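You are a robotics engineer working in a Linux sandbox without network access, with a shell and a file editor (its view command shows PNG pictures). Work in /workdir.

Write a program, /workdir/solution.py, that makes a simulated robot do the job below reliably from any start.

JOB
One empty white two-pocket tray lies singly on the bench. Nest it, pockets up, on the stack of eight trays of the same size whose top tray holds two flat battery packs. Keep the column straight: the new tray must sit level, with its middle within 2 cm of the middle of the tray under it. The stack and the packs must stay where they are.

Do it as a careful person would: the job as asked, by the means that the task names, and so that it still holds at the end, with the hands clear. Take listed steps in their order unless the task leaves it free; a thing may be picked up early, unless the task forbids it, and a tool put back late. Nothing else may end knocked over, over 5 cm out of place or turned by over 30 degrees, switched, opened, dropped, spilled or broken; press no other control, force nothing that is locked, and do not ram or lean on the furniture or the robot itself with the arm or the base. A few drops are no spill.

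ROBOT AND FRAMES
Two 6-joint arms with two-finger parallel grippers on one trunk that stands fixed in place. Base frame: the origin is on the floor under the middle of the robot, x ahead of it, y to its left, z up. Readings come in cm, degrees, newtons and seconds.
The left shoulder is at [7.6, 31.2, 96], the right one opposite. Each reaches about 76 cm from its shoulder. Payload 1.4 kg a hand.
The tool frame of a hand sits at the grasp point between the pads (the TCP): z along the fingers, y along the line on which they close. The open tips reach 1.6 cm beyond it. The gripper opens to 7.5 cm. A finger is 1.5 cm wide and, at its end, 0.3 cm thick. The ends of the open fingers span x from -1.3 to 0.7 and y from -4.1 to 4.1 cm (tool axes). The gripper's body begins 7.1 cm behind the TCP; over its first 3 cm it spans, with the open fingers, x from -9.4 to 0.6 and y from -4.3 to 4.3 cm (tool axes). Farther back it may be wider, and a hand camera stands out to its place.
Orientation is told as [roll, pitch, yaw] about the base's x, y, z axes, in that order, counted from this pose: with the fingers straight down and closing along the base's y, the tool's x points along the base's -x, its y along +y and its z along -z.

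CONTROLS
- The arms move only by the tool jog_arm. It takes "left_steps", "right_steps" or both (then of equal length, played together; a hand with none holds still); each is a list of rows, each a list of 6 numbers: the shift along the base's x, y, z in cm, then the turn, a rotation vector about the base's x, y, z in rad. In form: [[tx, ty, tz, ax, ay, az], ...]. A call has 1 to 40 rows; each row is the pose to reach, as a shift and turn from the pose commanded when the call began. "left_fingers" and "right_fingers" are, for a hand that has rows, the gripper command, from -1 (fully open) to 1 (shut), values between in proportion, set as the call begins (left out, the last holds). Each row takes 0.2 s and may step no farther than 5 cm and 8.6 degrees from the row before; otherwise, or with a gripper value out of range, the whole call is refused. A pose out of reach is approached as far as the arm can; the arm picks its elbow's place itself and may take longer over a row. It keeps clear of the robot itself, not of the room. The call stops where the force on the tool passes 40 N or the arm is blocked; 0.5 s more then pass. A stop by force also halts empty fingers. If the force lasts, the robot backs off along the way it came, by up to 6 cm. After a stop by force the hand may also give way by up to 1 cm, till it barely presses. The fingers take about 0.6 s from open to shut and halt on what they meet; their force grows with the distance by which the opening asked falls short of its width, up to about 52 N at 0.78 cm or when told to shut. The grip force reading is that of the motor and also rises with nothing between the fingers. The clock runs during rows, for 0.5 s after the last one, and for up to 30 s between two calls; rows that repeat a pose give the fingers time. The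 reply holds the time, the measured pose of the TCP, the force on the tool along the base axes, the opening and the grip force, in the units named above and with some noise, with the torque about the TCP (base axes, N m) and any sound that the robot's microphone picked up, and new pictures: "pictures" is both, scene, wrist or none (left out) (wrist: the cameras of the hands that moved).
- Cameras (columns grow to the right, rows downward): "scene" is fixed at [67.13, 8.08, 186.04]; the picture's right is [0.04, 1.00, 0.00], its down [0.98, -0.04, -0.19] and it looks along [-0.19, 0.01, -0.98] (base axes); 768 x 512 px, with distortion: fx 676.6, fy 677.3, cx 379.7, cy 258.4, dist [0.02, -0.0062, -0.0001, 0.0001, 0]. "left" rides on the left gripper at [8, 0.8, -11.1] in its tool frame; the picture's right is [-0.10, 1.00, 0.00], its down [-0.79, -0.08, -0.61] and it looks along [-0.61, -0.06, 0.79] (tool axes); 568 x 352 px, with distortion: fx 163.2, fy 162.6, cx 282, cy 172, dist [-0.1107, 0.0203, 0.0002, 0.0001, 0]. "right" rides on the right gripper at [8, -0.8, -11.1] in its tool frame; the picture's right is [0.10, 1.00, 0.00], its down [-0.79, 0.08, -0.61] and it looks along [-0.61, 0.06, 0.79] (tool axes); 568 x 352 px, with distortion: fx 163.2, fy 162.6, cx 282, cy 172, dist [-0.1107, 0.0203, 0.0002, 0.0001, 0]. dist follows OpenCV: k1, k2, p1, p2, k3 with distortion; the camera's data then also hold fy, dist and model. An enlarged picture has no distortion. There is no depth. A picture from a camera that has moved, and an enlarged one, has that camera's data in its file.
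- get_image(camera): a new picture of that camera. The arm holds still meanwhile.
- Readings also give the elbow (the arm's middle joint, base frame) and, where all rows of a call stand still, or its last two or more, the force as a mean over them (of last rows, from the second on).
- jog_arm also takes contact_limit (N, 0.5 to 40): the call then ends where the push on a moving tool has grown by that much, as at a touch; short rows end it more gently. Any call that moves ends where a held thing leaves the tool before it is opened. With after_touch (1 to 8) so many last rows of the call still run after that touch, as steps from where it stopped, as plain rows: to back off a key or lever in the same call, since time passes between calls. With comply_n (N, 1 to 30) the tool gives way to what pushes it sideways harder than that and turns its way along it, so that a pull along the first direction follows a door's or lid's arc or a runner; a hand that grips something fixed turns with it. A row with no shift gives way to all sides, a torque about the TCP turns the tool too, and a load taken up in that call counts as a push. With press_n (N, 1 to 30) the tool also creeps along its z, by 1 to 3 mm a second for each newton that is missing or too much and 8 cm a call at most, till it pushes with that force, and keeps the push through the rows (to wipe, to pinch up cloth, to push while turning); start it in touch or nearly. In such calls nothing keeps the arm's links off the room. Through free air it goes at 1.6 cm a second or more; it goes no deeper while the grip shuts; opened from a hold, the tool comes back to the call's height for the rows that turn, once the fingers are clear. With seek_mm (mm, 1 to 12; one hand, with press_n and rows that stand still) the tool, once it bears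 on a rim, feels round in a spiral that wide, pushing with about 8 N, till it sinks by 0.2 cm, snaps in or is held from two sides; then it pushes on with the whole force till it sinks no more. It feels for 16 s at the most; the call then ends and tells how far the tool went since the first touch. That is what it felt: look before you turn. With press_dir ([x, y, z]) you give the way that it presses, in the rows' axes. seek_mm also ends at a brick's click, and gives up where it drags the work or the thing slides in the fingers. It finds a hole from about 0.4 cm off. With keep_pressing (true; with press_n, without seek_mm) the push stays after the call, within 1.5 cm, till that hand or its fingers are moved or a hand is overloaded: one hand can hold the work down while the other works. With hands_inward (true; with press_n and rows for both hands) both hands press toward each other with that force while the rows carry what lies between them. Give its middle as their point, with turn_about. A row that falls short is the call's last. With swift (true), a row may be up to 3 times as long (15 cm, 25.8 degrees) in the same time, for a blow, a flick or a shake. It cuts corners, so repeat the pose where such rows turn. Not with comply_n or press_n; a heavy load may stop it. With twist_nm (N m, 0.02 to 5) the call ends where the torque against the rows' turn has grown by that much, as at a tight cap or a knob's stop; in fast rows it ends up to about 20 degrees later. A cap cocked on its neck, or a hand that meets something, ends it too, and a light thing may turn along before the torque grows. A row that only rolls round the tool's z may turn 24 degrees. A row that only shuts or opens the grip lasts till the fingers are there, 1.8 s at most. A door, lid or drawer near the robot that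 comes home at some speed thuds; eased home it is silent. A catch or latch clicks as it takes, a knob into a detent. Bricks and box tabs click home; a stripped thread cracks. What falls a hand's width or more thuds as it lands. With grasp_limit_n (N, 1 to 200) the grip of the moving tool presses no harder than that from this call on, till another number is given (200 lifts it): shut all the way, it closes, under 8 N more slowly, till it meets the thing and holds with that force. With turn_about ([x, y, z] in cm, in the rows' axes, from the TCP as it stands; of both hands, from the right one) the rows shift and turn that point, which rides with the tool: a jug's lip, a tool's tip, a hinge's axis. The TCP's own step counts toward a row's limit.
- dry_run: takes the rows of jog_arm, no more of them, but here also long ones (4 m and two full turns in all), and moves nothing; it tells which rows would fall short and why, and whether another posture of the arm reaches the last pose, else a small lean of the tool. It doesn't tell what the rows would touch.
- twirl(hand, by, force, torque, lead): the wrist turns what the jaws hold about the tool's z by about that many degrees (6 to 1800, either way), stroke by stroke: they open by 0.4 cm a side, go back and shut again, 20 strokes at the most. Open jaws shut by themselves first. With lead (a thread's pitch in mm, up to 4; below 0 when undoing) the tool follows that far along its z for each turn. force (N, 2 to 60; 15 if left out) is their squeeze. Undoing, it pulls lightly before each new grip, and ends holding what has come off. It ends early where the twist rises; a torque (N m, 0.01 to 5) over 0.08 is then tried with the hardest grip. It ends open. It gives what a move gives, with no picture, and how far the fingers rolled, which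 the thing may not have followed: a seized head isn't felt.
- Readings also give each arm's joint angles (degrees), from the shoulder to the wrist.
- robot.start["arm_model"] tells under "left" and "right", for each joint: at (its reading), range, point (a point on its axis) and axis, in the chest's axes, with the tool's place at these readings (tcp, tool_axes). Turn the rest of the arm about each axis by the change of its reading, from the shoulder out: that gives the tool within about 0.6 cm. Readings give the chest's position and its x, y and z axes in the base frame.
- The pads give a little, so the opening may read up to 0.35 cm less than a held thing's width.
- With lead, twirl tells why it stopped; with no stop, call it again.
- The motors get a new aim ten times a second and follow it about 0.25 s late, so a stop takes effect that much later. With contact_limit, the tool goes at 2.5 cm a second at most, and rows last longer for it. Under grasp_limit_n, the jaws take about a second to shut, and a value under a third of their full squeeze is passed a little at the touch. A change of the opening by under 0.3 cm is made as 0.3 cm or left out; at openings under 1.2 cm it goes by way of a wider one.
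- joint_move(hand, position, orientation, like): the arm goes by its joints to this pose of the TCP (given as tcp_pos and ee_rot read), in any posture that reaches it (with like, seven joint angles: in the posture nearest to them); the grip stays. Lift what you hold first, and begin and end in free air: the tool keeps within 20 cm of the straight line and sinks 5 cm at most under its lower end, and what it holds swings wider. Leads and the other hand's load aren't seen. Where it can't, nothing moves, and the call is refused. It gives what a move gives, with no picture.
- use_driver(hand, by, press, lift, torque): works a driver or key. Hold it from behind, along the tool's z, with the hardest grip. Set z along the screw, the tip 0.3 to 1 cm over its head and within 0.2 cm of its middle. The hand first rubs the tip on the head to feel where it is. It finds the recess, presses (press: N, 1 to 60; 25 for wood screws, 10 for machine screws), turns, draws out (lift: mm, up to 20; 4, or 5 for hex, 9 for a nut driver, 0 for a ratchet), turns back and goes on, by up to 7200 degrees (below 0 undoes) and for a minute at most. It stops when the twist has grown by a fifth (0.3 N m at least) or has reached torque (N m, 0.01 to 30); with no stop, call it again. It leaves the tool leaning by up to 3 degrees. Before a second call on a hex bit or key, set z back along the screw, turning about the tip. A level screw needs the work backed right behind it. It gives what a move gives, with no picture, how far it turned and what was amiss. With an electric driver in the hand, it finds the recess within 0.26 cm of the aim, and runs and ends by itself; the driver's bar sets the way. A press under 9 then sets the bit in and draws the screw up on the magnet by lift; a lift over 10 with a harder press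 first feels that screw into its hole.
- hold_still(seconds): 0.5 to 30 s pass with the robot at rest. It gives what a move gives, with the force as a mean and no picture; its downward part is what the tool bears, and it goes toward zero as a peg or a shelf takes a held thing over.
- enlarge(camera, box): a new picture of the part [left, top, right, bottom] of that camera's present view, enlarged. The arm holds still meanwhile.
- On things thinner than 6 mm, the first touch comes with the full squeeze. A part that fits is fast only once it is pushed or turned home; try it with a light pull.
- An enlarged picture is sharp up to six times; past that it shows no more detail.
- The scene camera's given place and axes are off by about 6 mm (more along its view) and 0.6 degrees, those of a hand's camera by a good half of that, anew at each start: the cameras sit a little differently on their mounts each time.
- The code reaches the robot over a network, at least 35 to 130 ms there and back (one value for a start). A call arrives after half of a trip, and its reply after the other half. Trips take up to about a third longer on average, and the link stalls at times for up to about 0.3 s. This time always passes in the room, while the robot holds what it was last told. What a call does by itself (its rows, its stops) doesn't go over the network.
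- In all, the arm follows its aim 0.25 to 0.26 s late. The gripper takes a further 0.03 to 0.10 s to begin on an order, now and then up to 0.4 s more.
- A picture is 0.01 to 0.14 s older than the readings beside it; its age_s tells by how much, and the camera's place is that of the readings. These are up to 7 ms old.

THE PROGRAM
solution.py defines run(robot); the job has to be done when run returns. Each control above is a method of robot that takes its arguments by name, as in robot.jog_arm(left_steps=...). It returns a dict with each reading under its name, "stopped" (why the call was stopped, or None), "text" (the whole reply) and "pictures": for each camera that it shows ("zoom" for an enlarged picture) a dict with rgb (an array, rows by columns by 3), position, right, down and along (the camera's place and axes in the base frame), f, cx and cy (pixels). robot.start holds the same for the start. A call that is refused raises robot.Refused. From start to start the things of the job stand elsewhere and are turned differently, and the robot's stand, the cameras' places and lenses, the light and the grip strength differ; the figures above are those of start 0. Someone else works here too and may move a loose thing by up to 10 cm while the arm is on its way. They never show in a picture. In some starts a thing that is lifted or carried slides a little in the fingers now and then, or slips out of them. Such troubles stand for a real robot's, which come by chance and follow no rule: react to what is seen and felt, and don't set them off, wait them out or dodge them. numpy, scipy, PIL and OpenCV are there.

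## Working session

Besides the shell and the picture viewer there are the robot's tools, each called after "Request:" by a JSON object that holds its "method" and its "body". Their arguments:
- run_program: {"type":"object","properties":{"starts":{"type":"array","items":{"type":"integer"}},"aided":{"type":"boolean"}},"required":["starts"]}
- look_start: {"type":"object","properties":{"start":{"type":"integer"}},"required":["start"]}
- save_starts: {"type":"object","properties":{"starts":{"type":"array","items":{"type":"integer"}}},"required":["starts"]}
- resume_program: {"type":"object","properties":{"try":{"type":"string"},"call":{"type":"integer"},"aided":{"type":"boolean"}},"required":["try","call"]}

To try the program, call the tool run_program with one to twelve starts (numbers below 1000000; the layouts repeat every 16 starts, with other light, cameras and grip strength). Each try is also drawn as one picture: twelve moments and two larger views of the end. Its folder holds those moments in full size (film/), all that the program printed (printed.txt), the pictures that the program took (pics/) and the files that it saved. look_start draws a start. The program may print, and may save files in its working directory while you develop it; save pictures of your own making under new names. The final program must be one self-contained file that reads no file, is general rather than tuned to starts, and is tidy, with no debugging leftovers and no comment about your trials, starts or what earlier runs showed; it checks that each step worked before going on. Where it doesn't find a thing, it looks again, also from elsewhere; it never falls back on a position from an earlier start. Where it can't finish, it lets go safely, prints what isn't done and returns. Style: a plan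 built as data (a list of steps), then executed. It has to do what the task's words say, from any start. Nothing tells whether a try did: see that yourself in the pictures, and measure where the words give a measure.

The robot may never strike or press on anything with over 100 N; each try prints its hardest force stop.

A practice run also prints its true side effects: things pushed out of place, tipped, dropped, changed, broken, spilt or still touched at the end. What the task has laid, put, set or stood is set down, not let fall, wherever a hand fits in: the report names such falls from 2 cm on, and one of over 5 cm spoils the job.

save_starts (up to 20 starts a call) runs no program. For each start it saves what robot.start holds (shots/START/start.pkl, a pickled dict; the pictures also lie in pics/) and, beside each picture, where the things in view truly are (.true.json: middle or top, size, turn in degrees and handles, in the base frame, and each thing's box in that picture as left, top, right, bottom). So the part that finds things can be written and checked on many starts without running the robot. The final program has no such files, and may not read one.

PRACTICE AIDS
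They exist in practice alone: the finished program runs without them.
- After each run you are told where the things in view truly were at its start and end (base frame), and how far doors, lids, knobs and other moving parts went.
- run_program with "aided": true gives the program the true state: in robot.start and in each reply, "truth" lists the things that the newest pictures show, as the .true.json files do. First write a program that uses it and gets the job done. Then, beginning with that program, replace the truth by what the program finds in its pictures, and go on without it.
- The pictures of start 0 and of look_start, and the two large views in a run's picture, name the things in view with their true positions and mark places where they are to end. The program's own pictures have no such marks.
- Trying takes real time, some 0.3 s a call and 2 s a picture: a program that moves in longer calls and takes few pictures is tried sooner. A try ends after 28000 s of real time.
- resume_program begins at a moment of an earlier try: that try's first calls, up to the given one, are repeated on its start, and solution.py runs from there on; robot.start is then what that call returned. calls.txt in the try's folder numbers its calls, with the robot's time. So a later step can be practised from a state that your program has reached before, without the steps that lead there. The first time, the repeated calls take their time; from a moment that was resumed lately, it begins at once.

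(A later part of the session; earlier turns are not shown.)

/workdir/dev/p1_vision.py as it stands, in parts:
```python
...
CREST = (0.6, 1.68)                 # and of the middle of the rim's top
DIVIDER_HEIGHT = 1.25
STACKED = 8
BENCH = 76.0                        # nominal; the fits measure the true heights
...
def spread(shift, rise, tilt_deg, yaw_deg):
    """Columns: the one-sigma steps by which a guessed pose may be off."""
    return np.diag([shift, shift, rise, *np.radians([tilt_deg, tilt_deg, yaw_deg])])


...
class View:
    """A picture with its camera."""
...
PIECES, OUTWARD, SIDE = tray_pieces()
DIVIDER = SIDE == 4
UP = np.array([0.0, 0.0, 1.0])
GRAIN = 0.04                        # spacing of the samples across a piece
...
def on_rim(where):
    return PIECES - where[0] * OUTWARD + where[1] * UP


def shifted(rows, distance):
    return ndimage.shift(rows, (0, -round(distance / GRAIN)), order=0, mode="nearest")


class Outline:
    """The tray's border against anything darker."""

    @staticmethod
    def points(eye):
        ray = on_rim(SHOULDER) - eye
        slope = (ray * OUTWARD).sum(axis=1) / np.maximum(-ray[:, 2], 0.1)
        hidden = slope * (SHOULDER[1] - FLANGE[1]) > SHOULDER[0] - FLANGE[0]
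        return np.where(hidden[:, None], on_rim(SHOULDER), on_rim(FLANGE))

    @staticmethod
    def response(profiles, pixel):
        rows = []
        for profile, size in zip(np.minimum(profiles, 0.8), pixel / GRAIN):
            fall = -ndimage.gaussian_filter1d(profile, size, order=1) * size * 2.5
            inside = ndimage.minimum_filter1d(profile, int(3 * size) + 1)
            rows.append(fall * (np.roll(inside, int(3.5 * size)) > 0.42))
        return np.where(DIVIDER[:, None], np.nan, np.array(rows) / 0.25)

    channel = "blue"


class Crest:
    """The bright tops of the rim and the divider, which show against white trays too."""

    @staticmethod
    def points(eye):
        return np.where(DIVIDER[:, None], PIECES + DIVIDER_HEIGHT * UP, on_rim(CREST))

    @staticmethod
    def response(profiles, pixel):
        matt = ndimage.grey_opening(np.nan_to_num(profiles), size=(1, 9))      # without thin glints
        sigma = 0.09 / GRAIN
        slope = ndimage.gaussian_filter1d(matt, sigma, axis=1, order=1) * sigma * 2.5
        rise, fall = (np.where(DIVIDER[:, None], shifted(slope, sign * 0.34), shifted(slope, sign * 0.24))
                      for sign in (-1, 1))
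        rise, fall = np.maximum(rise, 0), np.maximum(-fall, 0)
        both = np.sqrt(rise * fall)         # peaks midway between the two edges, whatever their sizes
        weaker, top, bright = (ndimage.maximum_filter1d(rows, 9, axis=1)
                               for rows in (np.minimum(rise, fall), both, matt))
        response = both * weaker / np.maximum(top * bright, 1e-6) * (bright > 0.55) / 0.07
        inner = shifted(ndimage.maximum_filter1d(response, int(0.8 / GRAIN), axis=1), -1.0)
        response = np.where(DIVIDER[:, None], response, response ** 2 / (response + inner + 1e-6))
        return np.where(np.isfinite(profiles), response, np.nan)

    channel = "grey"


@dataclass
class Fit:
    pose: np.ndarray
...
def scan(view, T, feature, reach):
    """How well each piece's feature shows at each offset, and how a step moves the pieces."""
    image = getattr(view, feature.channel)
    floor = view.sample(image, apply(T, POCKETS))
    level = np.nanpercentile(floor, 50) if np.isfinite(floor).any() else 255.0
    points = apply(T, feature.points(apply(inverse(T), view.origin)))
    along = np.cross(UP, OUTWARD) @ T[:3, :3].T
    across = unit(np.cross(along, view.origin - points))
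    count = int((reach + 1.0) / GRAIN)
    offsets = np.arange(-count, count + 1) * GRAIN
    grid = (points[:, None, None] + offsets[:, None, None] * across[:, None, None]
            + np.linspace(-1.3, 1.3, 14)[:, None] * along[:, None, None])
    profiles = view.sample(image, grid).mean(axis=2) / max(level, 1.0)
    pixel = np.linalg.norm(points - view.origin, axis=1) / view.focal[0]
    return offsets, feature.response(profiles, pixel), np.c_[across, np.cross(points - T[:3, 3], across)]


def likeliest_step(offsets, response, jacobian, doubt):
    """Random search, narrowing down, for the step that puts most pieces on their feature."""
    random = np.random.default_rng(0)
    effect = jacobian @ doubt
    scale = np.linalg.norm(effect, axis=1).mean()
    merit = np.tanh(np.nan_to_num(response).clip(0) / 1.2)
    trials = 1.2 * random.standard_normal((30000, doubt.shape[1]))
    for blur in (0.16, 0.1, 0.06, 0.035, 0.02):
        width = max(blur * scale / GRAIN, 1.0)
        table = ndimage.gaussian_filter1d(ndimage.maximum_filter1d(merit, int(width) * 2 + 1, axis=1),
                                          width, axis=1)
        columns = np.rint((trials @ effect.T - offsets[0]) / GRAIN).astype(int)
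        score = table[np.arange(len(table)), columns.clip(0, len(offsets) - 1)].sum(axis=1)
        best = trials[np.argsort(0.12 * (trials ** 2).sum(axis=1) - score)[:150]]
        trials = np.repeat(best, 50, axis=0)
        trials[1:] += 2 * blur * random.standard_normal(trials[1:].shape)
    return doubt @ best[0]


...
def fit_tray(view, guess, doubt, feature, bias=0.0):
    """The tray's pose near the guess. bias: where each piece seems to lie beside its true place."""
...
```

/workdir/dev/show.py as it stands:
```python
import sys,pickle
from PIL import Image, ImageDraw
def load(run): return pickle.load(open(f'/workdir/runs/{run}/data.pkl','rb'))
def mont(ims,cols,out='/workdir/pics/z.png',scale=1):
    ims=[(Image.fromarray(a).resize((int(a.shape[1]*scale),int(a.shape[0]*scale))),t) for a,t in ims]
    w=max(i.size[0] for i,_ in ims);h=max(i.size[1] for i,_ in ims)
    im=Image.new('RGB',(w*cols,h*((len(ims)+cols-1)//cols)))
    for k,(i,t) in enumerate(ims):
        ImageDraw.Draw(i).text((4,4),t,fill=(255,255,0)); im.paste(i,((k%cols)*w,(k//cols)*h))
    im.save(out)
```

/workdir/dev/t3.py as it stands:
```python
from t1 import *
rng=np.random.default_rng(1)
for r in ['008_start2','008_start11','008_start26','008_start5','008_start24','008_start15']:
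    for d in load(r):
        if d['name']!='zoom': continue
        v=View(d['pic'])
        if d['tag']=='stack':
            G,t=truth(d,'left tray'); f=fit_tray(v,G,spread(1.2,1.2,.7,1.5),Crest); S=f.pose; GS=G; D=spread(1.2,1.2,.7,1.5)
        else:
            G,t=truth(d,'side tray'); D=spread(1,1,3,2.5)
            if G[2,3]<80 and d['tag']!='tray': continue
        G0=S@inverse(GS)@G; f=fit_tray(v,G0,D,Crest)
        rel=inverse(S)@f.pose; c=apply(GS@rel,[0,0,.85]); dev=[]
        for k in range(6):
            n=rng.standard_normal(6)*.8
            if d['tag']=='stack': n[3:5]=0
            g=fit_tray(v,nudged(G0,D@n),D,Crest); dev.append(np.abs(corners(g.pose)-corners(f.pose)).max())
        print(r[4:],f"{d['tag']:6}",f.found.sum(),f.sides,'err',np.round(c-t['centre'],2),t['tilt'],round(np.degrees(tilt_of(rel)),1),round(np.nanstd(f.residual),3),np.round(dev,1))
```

View /workdir/pics/z.png

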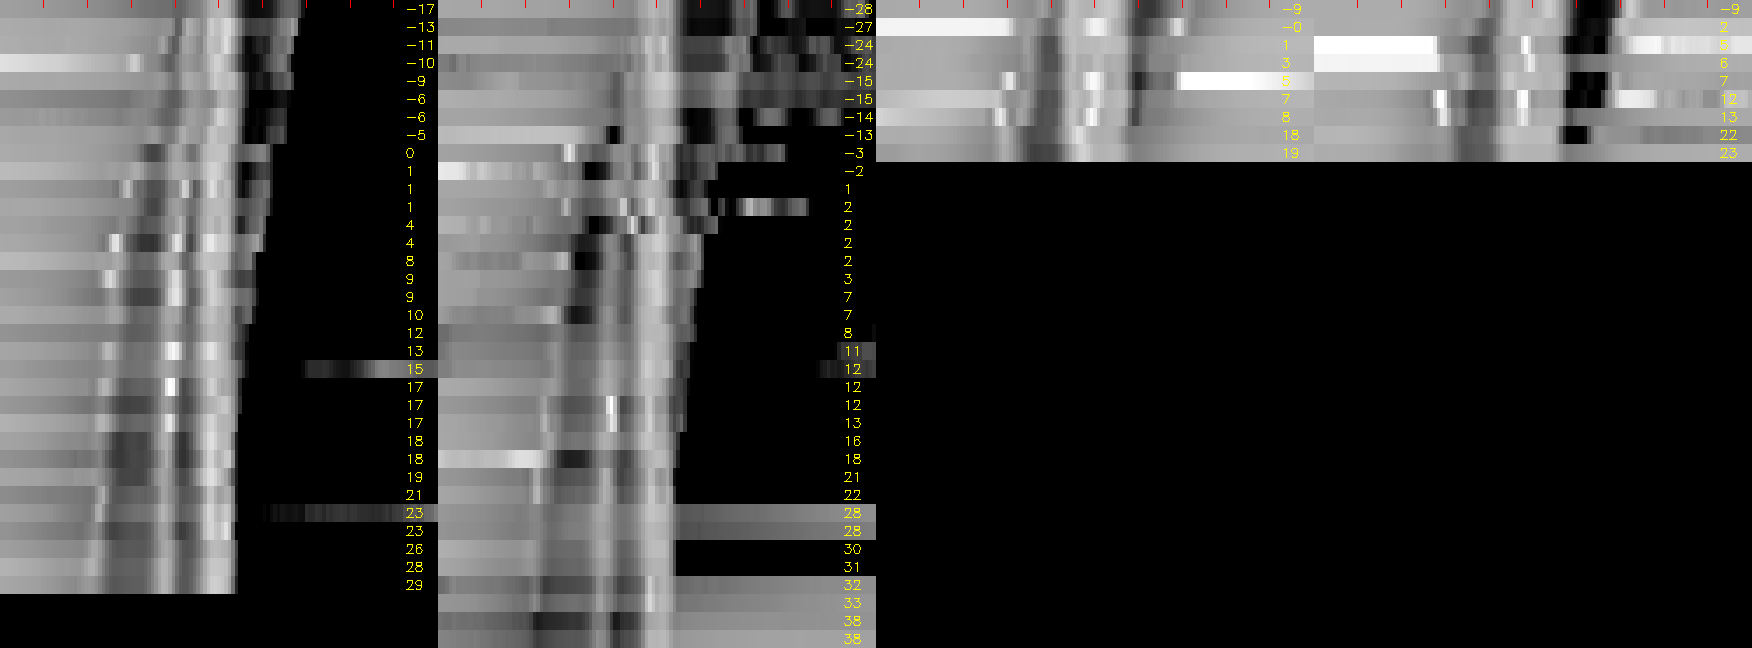

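```bash
cd /workdir/dev; python3 - <<'EOF'
s=open('p1_vision.py').read()
a=s.index('def shifted('); b=s.index('class Outline:')
s=s[:a]+s[b:]
a=s.index('class Crest:'); b=s.index('@dataclass\nclass Fit')
s=s[:a]+'''class Section:
    """The light and dark bands of the rim and the divider, which show against white trays too."""

    channel = "grey"

    @staticmethod
    def points(eye):
        return np.where(DIVIDER[:, None], PIECES + RIB[0, 1] * UP, on_rim(CREST))

    @staticmethod
    def look(on_divider, angle):
        """(offset from the crest, shade) across a piece, seen along a ray that slants outward."""
        if on_divider:
            path = np.r_[RIB[::-1] * [-1, 1, 1], RIB[1:]] - [0, RIB[0, 1], 0]
        else:
            path = RIM[::-1] * [-1, 1, 1] + [CREST[0], -CREST[1], 0]
        steps = np.linspace(0, len(path) - 1, 12 * len(path))
        out, up, shade = (np.interp(steps, np.arange(len(path)), column) for column in path.T)
        offset = out * np.cos(angle) + up * np.sin(angle)
        if angle > 0:
            seen = offset >= np.maximum.accumulate(offset)
        else:
            seen = offset <= np.minimum.accumulate(offset[::-1])[::-1]
        return offset[seen], shade[seen]

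    @staticmethod
    def edges(shades, pixel):
        sigma = np.hypot(0.05, 0.5 * pixel) / GRAIN
        return np.tanh(ndimage.gaussian_filter1d(shades, sigma, order=1) * sigma * 2.5 / 0.2)

    @classmethod
    def response(cls, profiles, pixels, angles):
        span = np.arange(-50, 51) * GRAIN
        rows = []
        for profile, pixel, angle, on_divider in zip(profiles, pixels, angles, DIVIDER):
            offset, shade = cls.look(on_divider, angle)
            inside = (span > offset[0]) & (span < offset[-1] - 0.1 - pixel)
            drawn = ndimage.gaussian_filter1d(np.interp(span, offset, shade), 0.7 * pixel / GRAIN)
            model = cls.edges(drawn, pixel) * inside
            matt = ndimage.grey_opening(np.nan_to_num(profile), size=3)      # without thin glints
            seen = cls.edges(matt, pixel)
            energy = ndimage.correlate1d(seen ** 2, inside * 1.0) + 0.15 * model @ model
            match = ndimage.correlate1d(seen, model) / np.sqrt(energy * (model @ model))
            lit = ndimage.uniform_filter1d(matt, 9) > 0.55
            rows.append(np.where(np.isfinite(profile), 2.0 * match.clip(0) ** 2 * lit, np.nan))
        return np.array(rows)


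'''+s[b:]
s=s.replace("DIVIDER_HEIGHT = 1.25\n",'''RIM = np.array([                    # its cross-section from the outside in: inset, height, shade
    [0.00, 0.45, 0.80], [0.20, 0.45, 0.80], [0.27, 0.50, 0.55], [0.33, 1.50, 0.65], [0.45, 1.68, 1.05],
    [0.78, 1.68, 1.05], [0.88, 1.45, 0.85], [0.95, 1.30, 0.90], [1.15, 1.30, 1.00], [1.25, 1.20, 0.80],
    [1.40, 0.30, 0.80], [1.55, 0.15, 0.92], [2.00, 0.15, 0.98]])
RIB = np.array([                    # the divider's, from its middle out: distance, height, shade
    [0.00, 1.25, 1.05], [0.33, 1.25, 1.05], [0.48, 1.10, 0.80], [0.70, 0.30, 0.80], [0.85, 0.15, 0.92],
    [1.30, 0.15, 0.98]])
''')
s=s.replace("def response(profiles, pixel):\n        rows = []\n        for profile, size in zip(np.minimum(profiles, 0.8), pixel / GRAIN):","def response(profiles, pixels, angles):\n        rows = []\n        for profile, size in zip(np.minimum(profiles, 0.8), pixels / GRAIN):")
s=s.replace("count = int((reach + 1.0) / GRAIN)","count = int((reach + 2.0) / GRAIN)")
s=s.replace("    return offsets, feature.response(profiles, pixel), np.c_[across, np.cross(points - T[:3, 3], across)]",
"""    local = across @ T[:3, :3]
    angles = np.arctan2(local[:, 2], (local * OUTWARD).sum(axis=1))
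    return (offsets, feature.response(profiles, pixel, angles),
            np.c_[across, np.cross(points - T[:3, 3], across)])""")
s=s.replace("merit = np.tanh(np.nan_to_num(response).clip(0) / 1.2)","merit = np.nan_to_num(response).clip(0, 1.5)")
open('p1_vision.py','w').write(s)
s=open('t1.py').read().replace('Crest','Section'); open('t1.py','w').write(s)
s=open('t3.py').read().replace('Crest','Section'); open('t3.py','w').write(s)
EOF
cat > fitsec.py <<'EOF'
from t1 import *
import p1_vision as V, pickle
class Raw(Section):
    response=staticmethod(lambda p,px,a:(p,px,a))
items=pickle.load(open('items.pkl','rb'))
views=[View(i[2]) for i in items]; poses=[i[3] for i in items]; found=[i[4] for i in items]
RIM0,RIB0=V.RIM.copy(),V.RIB.copy()
for it in range(3):
    data=[]
    for v,T,ok,i in zip(views,poses,found,items):
        o,(p,px,a),_=scan(v,T,Raw,0.)
        for k in range(5):
            m=(SIDE==k)&ok
            if m.sum()<3 or (i[1]=='stack' and k in(1,4)): continue
            if i[1] in('down','over') and abs(a[m].mean())<.35: continue
            data.append((k==4,a[m].mean(),px[m].mean(),ndimage.grey_opening(np.nan_to_num(np.median(p[m],0)),size=3),i[1] in('tray','high')))
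    for div,A,A0 in((False,V.RIM,RIM0),(True,V.RIB,RIB0)):
        D=[d for d in data if d[0]==div]
        def res(x):
            A[:]=x.reshape(A.shape); out=[]
            for _,a,px,p,dark in D:
                off,sh=Section.look(div,a); fine=np.arange(-200,201)*.01
                dr=np.interp(fine,off,sh); 
                if dark and not div: dr=dr+(.25-dr)*np.clip((fine-off[-1])/.01+.5,0,1)
                dr=ndimage.gaussian_filter1d(dr,np.hypot(.7*px,.02)/.01)[::4]
                w=np.clip((o-off[0])/.1,0,1)*np.clip((off[-1]+(.4 if dark and not div else -.1-px)-o)/.1,0,1)
                g=np.median((p/dr)[np.abs(o)<.6]); out.append(w*(p/g-dr))
            d=(A-A0); W=np.ones_like(A)*[.5,.25,.2]; W[0,0]=50; W[-1,0]=50; W[-1,2]=5; W[0 if div else 4,1]=5
            return np.r_[np.concatenate(out),(d*W).ravel(),3*np.minimum(np.diff(A[:,0])-.02,0)]
        r=least_squares(res,A.ravel().copy(),loss='soft_l1',f_scale=.04,diff_step=None,x_scale=.1,max_nfev=15); res(r.x)
        print(it,div,len(D),round(r.cost,2))
    for k,(v,i) in enumerate(zip(views,items)):
        f=fit_tray(v,poses[k],spread(.15,.3,.5,.3),Section); poses[k]=f.pose; found[k]=f.found
    print([int(f.sum()) for f in found])
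print(np.round(V.RIM,2).tolist()); print(np.round(V.RIB,2).tolist())
EOF
time python3 fitsec.py
```

```text
0 False 87 2.57
0 True 17 0.21
[46, 46, 40, 40, 40, 40, 46, 46, 46, 41, 34, 35, 38, 46, 46, 46, 37, 36, 35, 36, 46, 46, 46, 46, 46, 46, 46]
1 False 90 2.11
1 True 17 0.21
[46, 46, 40, 40, 40, 40, 46, 44, 46, 41, 33, 35, 38, 46, 46, 46, 37, 36, 35, 36, 46, 46, 46, 46, 46, 46, 46]
2 False 90 2.11
2 True 17 0.21
[46, 46, 40, 40, 40, 40, 46, 44, 46, 41, 33, 35, 38, 46, 46, 46, 37, 36, 35, 36, 46, 46, 46, 46, 46, 46, 46]
[[0.06, 0.54, -0.48], [0.07, 0.52, 0.21], [0.14, 0.44, 0.17], [0.32, 1.38, 0.16], [0.53, 1.67, 0.27], [0.78, 1.69, 0.27], [0.86, 1.65, 0.2], [0.89, 1.23, 0.19], [1.11, 1.24, 0.28], [1.13, 1.04, 0.21], [1.42, 0.53, 0.19], [1.48, 0.4, 0.23], [2.0, 0.4, 0.23]]
[[-0.0, 1.25, 0.1], [0.34, 1.23, 0.1], [0.49, 1.08, 0.06], [0.73, 0.29, 0.09], [0.86, 0.14, 0.08], [1.3, 0.15, 0.11]]
real	0m25.480s
user	0m43.198s
sys	0m0.706s
```

```bash
cd /workdir/dev; sed -i 's|out.append(w\*(p/g-dr))|out.append(w*(p-g*dr))|; s|dr=dr+(.25-dr)\*|dr=dr+(np.median(p[-12:])-dr)*|' fitsec.py; cat >> fitsec.py <<'EOF'
s=open('p1_vision.py').read()
def table(A,n):
    r=['[%.2f, %.2f, %.2f]'%tuple(x) for x in np.round(A,2)+0.]
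    return ',\n    '.join(', '.join(r[i:i+n]) for i in range(0,len(r),n))
import re
s=re.sub(r'(RIM = np.array\(\[[^\n]*\n    ).*?\]\]\)',lambda m:m.group(1)+table(V.RIM,4)+'])',s,flags=re.S)
s=re.sub(r'(RIB = np.array\(\[[^\n]*\n    ).*?\]\]\)',lambda m:m.group(1)+table(V.RIB,4)+'])',s,flags=re.S)
open('p1_vision.py','w').write(s)
EOF
python3 fitsec.py | tail -3; python3 t3.py
```

```text
[46, 46, 40, 40, 40, 40, 46, 46, 46, 41, 32, 32, 38, 46, 46, 46, 37, 36, 35, 36, 46, 46, 46, 46, 46, 46, 46]
[[-0.01, 0.46, 0.81], [0.2, 0.46, 0.81], [0.27, 0.5, 0.58], [0.33, 1.51, 0.65], [0.46, 1.68, 1.07], [0.78, 1.71, 1.07], [0.85, 1.48, 0.75], [0.95, 1.29, 0.89], [1.13, 1.29, 1.03], [1.25, 1.19, 0.81], [1.39, 0.31, 0.83], [1.54, 0.16, 0.93], [2.0, 0.16, 0.95]]
[[0.0, 1.25, 1.03], [0.34, 1.27, 1.0], [0.48, 0.95, 0.65], [0.8, 0.26, 0.97], [0.81, 0.24, 0.85], [1.3, 0.79, 0.98]]
start2 stack  46 5 err [-0.  0.  0.] 0 0.0 0.009 [0. 0. 0. 0. 0. 0.]
start2 tray   46 5 err [ 0.15  0.17 -0.13] 0 0.2 0.01 [0. 0. 0. 0. 0. 0.]
start2 high   40 5 err [ 0.16  0.18 -0.15] 2 2.2 0.005 [0. 0. 0. 0. 0. 0.]
start2 over   40 5 err [-0.01  0.1   0.03] 4 3.8 0.007 [0. 0. 0. 0. 0. 0.]
start2 low    40 5 err [-0.    0.07 -0.02] 3 2.8 0.007 [0. 0. 0. 0. 0. 0.]
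start2 down   40 5 err [ 0.05  0.06 -0.  ] 4 3.9 0.005 [0. 0. 0. 0. 0. 0.]
start2 end    46 5 err [ 0.    0.02 -0.01] 0 0.0 0.009 [0. 0. 0. 0. 0. 0.]
start11 stack  46 5 err [-0.  0.  0.] 0 0.0 0.011 [0. 0. 0. 0. 0. 0.]
start11 tray   46 5 err [ 0.11 -0.04 -0.39] 0 0.2 0.005 [0. 0. 0. 0. 0. 0.]
start11 high   41 5 err [ 0.1   0.   -0.41] 4 3.8 0.007 [0. 0. 0. 0. 0. 0.]
start11 over   38 5 err [-0.02 -0.   -0.23] 4 3.7 0.004 [0. 0. 0. 0. 0. 0.]
start11 low    38 5 err [ 0.06 -0.04 -0.18] 4 3.9 0.006 [0. 0. 0. 0. 0. 0.]
start11 down   38 5 err [ 0.03 -0.12 -0.27] 5 5.0 0.005 [0. 0. 0. 0. 0. 0.]
start11 end    46 5 err [-0.03  0.03 -0.12] 1 0.7 0.008 [0. 0. 0. 0. 0. 0.]
start26 stack  46 5 err [ 0.   -0.   -0.01] 0 0.0 0.006 [0. 0. 0. 0. 0. 0.]
start26 tray   46 5 err [0.07 0.17 0.15] 0 0.2 0.01 [0. 0. 0. 0. 0. 0.]
start26 high   37 5 err [0.07 0.14 0.12] 2 1.5 0.009 [0. 0. 0. 0. 0. 0.]
start26 over   36 5 err [ 0.09 -0.07 -0.23] 1 1.4 0.006 [0.  0.1 0.1 0.  0.1 0. ]
start26 low    35 5 err [ 0.1  -0.   -0.18] 1 0.7 0.006 [0. 0. 0. 0. 0. 0.]
start26 down   36 5 err [ 0.05  0.   -0.17] 2 2.0 0.008 [0. 0. 0. 0. 0. 0.]
start26 end    46 5 err [-0.01  0.03 -0.06] 0 0.1 0.008 [0. 0. 0. 0. 0. 0.]
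start5 stack  46 5 err [ 0.   -0.    0.02] 0 0.2 0.01 [0. 0. 0. 0. 0. 0.]
start5 tray   46 5 err [ 0.17 -0.02 -0.14] 0 0.9 0.01 [0. 0. 0. 0. 0. 0.]
start24 stack  46 5 err [ 0.  0. -0.] 0 0.0 0.013 [0. 0. 0. 0. 0. 0.]
start24 tray   46 5 err [ 0.1   0.12 -0.13] 0 0.4 0.011 [0. 0. 0. 0. 0. 0.]
start15 stack  46 5 err [ 0. -0. -0.] 0 0.0 0.009 [0. 0. 0. 0. 0. 0.]
start15 tray   46 5 err [ 0.12 -0.   -0.2 ] 0 0.9 0.009 [0. 0. 0. 0. 0. 0.]
```

```bash
cd /workdir; ls; ls dev; cat dev/p1_vision.py
```

```text
dev
pics
runs
shots
solution.py
start0
e1.py
e2.py
e3.py
e4.py
fitsec.py
items.pkl
kin.py
lib0.py
mont.py
p1_vision.py
show.py
t1.py
t2.py
t3.py
t4.py
v0.py
"""Nest the single empty tray on the stack whose top tray holds the two battery packs.

Units are cm and radians. A pose is a 4 x 4 matrix in the base frame. A tray's frame sits in
the middle of its underside, x along its length (away from the robot) and z up.
"""
from dataclasses import dataclass

import cv2
import numpy as np
from scipy import ndimage
from scipy.optimize import least_squares
from scipy.spatial.transform import Rotation

# The tray.
HALF = np.array([17.0, 12.75])      # half its length and width
HEIGHT = 1.7
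PITCH = 1.3                         # from one nested tray to the next
FLANGE = (0.0, 0.42)                # (inset from the outline, height) of the outer flange,
SHOULDER = (0.38, 1.65)             # of the rim's outer top edge
CREST = (0.6, 1.68)                 # and of the middle of the rim's top
RIM = np.array([                    # its cross-section from the outside in: inset, height, shade
    [-0.01, 0.46, 0.81], [0.20, 0.46, 0.81], [0.27, 0.50, 0.58], [0.33, 1.51, 0.65],
    [0.46, 1.68, 1.07], [0.78, 1.71, 1.07], [0.85, 1.48, 0.75], [0.95, 1.29, 0.89],
    [1.13, 1.29, 1.03], [1.25, 1.19, 0.81], [1.39, 0.31, 0.83], [1.54, 0.16, 0.93],
    [2.00, 0.16, 0.95]])
RIB = np.array([                    # the divider's, from its middle out: distance, height, shade
    [0.00, 1.25, 1.03], [0.34, 1.27, 1.00], [0.48, 0.95, 0.65], [0.80, 0.26, 0.97],
    [0.81, 0.24, 0.85], [1.30, 0.79, 0.98]])
STACKED = 8
BENCH = 76.0                        # nominal; the fits measure the true heights


# ------------------------------------------------------------------------------- geometry

def turn(vector):
    return Rotation.from_rotvec(vector).as_matrix()


def pose(position=(0, 0, 0), rotation=None, yaw=0.0):
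    T = np.eye(4)
    T[:3, :3] = turn([0, 0, yaw]) if rotation is None else rotation
    T[:3, 3] = position
    return T


def apply(T, points):
    return np.asarray(points, float) @ T[:3, :3].T + T[:3, 3]


def inverse(T):
    return np.linalg.inv(T)


def nudged(T, step):
    """T shifted by step[:3] and turned about its own origin by step[3:], in base axes."""
    return pose(T[:3, 3] + step[:3], turn(step[3:]) @ T[:3, :3])


def step_between(A, B):
    """The step with nudged(A, step) == B."""
    return np.r_[B[:3, 3] - A[:3, 3], Rotation.from_matrix(B[:3, :3] @ A[:3, :3].T).as_rotvec()]


def yaw_of(T):
    return np.arctan2(T[1, 0], T[0, 0])


def tilt_of(T):
    return np.arccos(np.clip(T[2, 2], -1, 1))


def corners(T, margin=0.0, height=0.0):
    a, b = HALF + margin
    return apply(T, [[a, b, height], [-a, b, height], [-a, -b, height], [a, -b, height]])


def spread(shift, rise, tilt_deg, yaw_deg):
    """Columns: the one-sigma steps by which a guessed pose may be off."""
    return np.diag([shift, shift, rise, *np.radians([tilt_deg, tilt_deg, yaw_deg])])


def unit(v):
    return v / np.linalg.norm(v, axis=-1, keepdims=True)


# --------------------------------------------------------------------------------- vision

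class View:
    """A picture with its camera."""

    def __init__(self, picture):
        self.rgb = np.asarray(picture["rgb"])
        self.origin = np.array(picture["position"], float)
        axes = np.array([picture["right"], picture["down"], picture["along"]], float)
        self.axes = Rotation.from_matrix(axes).as_matrix()
        self.focal = np.array([picture["f"], picture.get("fy", picture["f"])], float)
        self.centre = np.array([picture["cx"], picture["cy"]], float)
        self.dist = np.array(picture.get("dist", np.zeros(5)), float)
        self.grey = self.rgb.astype(np.float32).mean(axis=2)
        self.blue = self.rgb[..., 2].astype(np.float32)     # parts trays best from bench and floor

    def project(self, points):
        local = (points - self.origin) @ self.axes.T
        depth = np.where(local[..., 2] > 0.5, local[..., 2], np.nan)
        x, y = local[..., 0] / depth, local[..., 1] / depth
        k1, k2, p1, p2, k3 = self.dist
        r2 = x * x + y * y
        gain = 1 + r2 * (k1 + r2 * (k2 + r2 * k3))
        gain = np.where(gain > 0.6, gain, np.nan)
        bent = np.stack([x * gain + 2 * p1 * x * y + p2 * (r2 + 2 * x * x),
                         y * gain + 2 * p2 * x * y + p1 * (r2 + 2 * y * y)], axis=-1)
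        return bent * self.focal + self.centre

    def sample(self, image, points):
        """The image's values where the points show; NaN outside the picture."""
        pixels = np.nan_to_num(self.project(points), nan=-9.0).clip(-9, 9999).astype(np.float32)
        grid = pixels.reshape(len(pixels), -1, 2)
        values = cv2.remap(image, grid, None, cv2.INTER_LINEAR,
                           borderMode=cv2.BORDER_CONSTANT, borderValue=np.nan)
        return values.reshape(points.shape[:-1])

    def box_round(self, points):
        pixels = self.project(points)
        size = self.rgb.shape[1::-1]
        low, high = np.nanmin(pixels, axis=0), np.nanmax(pixels, axis=0)
        return [int(v) for v in (*np.clip(low, 0, size), *np.clip(high, 0, size))]


def tray_pieces(length=2.8):
    """The tray's four sides and its divider, cut into short straight pieces."""
    middles, outward, side = [], [], []
    for index, (axis, sign) in enumerate([(0, 1), (0, -1), (1, 1), (1, -1), (0, 0)]):
        span = HALF[1 - axis] - 1.5
        count = round(2 * span / length)
        for along in (np.arange(count) + 0.5) * 2 * span / count - span:
            middle, normal = np.zeros(3), np.zeros(3)
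            middle[axis], middle[1 - axis] = sign * HALF[axis], along
            normal[axis] = sign or 1
            middles.append(middle)
            outward.append(normal)
            side.append(index)
    return np.array(middles), np.array(outward), np.array(side)


PIECES, OUTWARD, SIDE = tray_pieces()
DIVIDER = SIDE == 4
UP = np.array([0.0, 0.0, 1.0])
GRAIN = 0.04                        # spacing of the samples across a piece


def pocket_points(sign):
    x, y = np.meshgrid(sign * np.linspace(1.2, HALF[0] - 1.8, 30),
                       np.linspace(-1, 1, 44) * (HALF[1] - 1.8))
    return np.stack([x, y, np.full_like(x, 0.5)], axis=-1)


POCKETS = np.stack([pocket_points(-1), pocket_points(1)])


def on_rim(where):
    return PIECES - where[0] * OUTWARD + where[1] * UP


class Outline:
    """The tray's border against anything darker."""

    @staticmethod
    def points(eye):
        ray = on_rim(SHOULDER) - eye
        slope = (ray * OUTWARD).sum(axis=1) / np.maximum(-ray[:, 2], 0.1)
        hidden = slope * (SHOULDER[1] - FLANGE[1]) > SHOULDER[0] - FLANGE[0]
        return np.where(hidden[:, None], on_rim(SHOULDER), on_rim(FLANGE))

    @staticmethod
    def response(profiles, pixels, angles):
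        rows = []
        for profile, size in zip(np.minimum(profiles, 0.8), pixels / GRAIN):
            fall = -ndimage.gaussian_filter1d(profile, size, order=1) * size * 2.5
            inside = ndimage.minimum_filter1d(profile, int(3 * size) + 1)
            rows.append(fall * (np.roll(inside, int(3.5 * size)) > 0.42))
        return np.where(DIVIDER[:, None], np.nan, np.array(rows) / 0.25)

    channel = "blue"


class Section:
    """The light and dark bands of the rim and the divider, which show against white trays too."""

    channel = "grey"

    @staticmethod
    def points(eye):
        return np.where(DIVIDER[:, None], PIECES + RIB[0, 1] * UP, on_rim(CREST))

    @staticmethod
    def look(on_divider, angle):
        """(offset from the crest, shade) across a piece, seen along a ray that slants outward."""
        if on_divider:
            path = np.r_[RIB[::-1] * [-1, 1, 1], RIB[1:]] - [0, RIB[0, 1], 0]
        else:
            path = RIM[::-1] * [-1, 1, 1] + [CREST[0], -CREST[1], 0]
        steps = np.linspace(0, len(path) - 1, 12 * len(path))
        out, up, shade = (np.interp(steps, np.arange(len(path)), column) for column in path.T)
        offset = out * np.cos(angle) + up * np.sin(angle)
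        if angle > 0:
            seen = offset >= np.maximum.accumulate(offset)
        else:
            seen = offset <= np.minimum.accumulate(offset[::-1])[::-1]
        return offset[seen], shade[seen]

    @staticmethod
    def edges(shades, pixel):
        sigma = np.hypot(0.05, 0.5 * pixel) / GRAIN
        return np.tanh(ndimage.gaussian_filter1d(shades, sigma, order=1) * sigma * 2.5 / 0.2)

    @classmethod
    def response(cls, profiles, pixels, angles):
        span = np.arange(-50, 51) * GRAIN
        rows = []
        for profile, pixel, angle, on_divider in zip(profiles, pixels, angles, DIVIDER):
            offset, shade = cls.look(on_divider, angle)
            inside = (span > offset[0]) & (span < offset[-1] - 0.1 - pixel)
            drawn = ndimage.gaussian_filter1d(np.interp(span, offset, shade), 0.7 * pixel / GRAIN)
            model = cls.edges(drawn, pixel) * inside
            matt = ndimage.grey_opening(np.nan_to_num(profile), size=3)      # without thin glints
            seen = cls.edges(matt, pixel)
            energy = ndimage.correlate1d(seen ** 2, inside * 1.0) + 0.15 * model @ model
            match = ndimage.correlate1d(seen, model) / np.sqrt(energy * (model @ model))
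            lit = ndimage.uniform_filter1d(matt, 9) > 0.55
            rows.append(np.where(np.isfinite(profile), 2.0 * match.clip(0) ** 2 * lit, np.nan))
        return np.array(rows)


@dataclass
class Fit:
    pose: np.ndarray
    found: np.ndarray               # for each piece, whether it shows where the pose puts it
    visible: np.ndarray             # and whether it lies in the picture
    residual: np.ndarray
    doubt: float                    # how far a corner may be off

    @property
    def share(self):
        return self.found.sum() / max(self.visible.sum(), 1)

    @property
    def sides(self):
        return int((np.bincount(SIDE, self.found) >= 2).sum())


def scan(view, T, feature, reach):
    """How well each piece's feature shows at each offset, and how a step moves the pieces."""
    image = getattr(view, feature.channel)
    floor = view.sample(image, apply(T, POCKETS))
    level = np.nanpercentile(floor, 50) if np.isfinite(floor).any() else 255.0
    points = apply(T, feature.points(apply(inverse(T), view.origin)))
    along = np.cross(UP, OUTWARD) @ T[:3, :3].T
    across = unit(np.cross(along, view.origin - points))
    count = int((reach + 2.0) / GRAIN)
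    offsets = np.arange(-count, count + 1) * GRAIN
    grid = (points[:, None, None] + offsets[:, None, None] * across[:, None, None]
            + np.linspace(-1.3, 1.3, 14)[:, None] * along[:, None, None])
    profiles = view.sample(image, grid).mean(axis=2) / max(level, 1.0)
    pixel = np.linalg.norm(points - view.origin, axis=1) / view.focal[0]
    local = across @ T[:3, :3]
    angles = np.arctan2(local[:, 2], (local * OUTWARD).sum(axis=1))
    return (offsets, feature.response(profiles, pixel, angles),
            np.c_[across, np.cross(points - T[:3, 3], across)])


def likeliest_step(offsets, response, jacobian, doubt):
    """Random search, narrowing down, for the step that puts most pieces on their feature."""
    random = np.random.default_rng(0)
    effect = jacobian @ doubt
    scale = np.linalg.norm(effect, axis=1).mean()
    merit = np.nan_to_num(response).clip(0, 1.5)
    trials = 1.2 * random.standard_normal((30000, doubt.shape[1]))
    for blur in (0.16, 0.1, 0.06, 0.035, 0.02):
        width = max(blur * scale / GRAIN, 1.0)
        table = ndimage.gaussian_filter1d(ndimage.maximum_filter1d(merit, int(width) * 2 + 1, axis=1),
                                          width, axis=1)
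        columns = np.rint((trials @ effect.T - offsets[0]) / GRAIN).astype(int)
        score = table[np.arange(len(table)), columns.clip(0, len(offsets) - 1)].sum(axis=1)
        best = trials[np.argsort(0.12 * (trials ** 2).sum(axis=1) - score)[:150]]
        trials = np.repeat(best, 50, axis=0)
        trials[1:] += 2 * blur * random.standard_normal(trials[1:].shape)
    return doubt @ best[0]


def nearest_peaks(offsets, response, expected, window):
    """Each piece's strongest feature near the expected offset; NaN where there is none."""
    values = np.nan_to_num(response)
    peak = (values > 0.35) & (values >= np.roll(values, 1, 1)) & (values > np.roll(values, -1, 1))
    peak &= np.abs(offsets - expected[:, None]) <= window[:, None]
    column = np.argmax(values * peak, axis=1).clip(1, len(offsets) - 2)
    before, top, after = (values[np.arange(len(values)), column + k] for k in (-1, 0, 1))
    fine = 0.5 * (after - before) / np.maximum(2 * top - before - after, 1e-6)
    return np.where(peak.any(axis=1), offsets[column] + GRAIN * fine, np.nan)


def fit_tray(view, guess, doubt, feature, bias=0.0):
    """The tray's pose near the guess. bias: where each piece seems to lie beside its true place."""
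    T, bias = guess, bias + np.zeros(len(PIECES))
    for part in (1.0, 0.3):
        jacobian = scan(view, T, feature, 0.0)[2]
        reach = 3 * part * np.linalg.norm(jacobian @ doubt, axis=1).max()
        T = nudged(T, likeliest_step(*scan(view, T, feature, min(reach, 10.0)), part * doubt))
    pixel = np.linalg.norm(apply(T, PIECES) - view.origin, axis=1) / view.focal[0]
    noise = 0.02 + 0.15 * pixel
    prior = np.linalg.inv(doubt @ doubt.T)
    for width in (6, 4, 3, 2, 2, 2):
        offsets, response, jacobian = scan(view, T, feature, 0.6)
        residual = nearest_peaks(offsets, response, bias, 0.1 + width * noise) - bias
        error = np.nan_to_num(residual)
        weight = np.isfinite(residual) / (noise ** 2 + (error / width * 1.5) ** 2)
        normal = jacobian.T @ (weight[:, None] * jacobian) + prior
        T = nudged(T, np.linalg.solve(normal, jacobian.T @ (weight * error) + prior @ step_between(T, guess)))
    variance = np.diag(np.linalg.inv(normal))
    return Fit(T, np.abs(np.nan_to_num(residual, nan=9.0)) < 3.5 * noise,
               np.isfinite(response[:, len(offsets) // 2]), residual,
               np.sqrt(variance[:3].sum() + HALF[0] ** 2 * variance[3:].sum()))
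```

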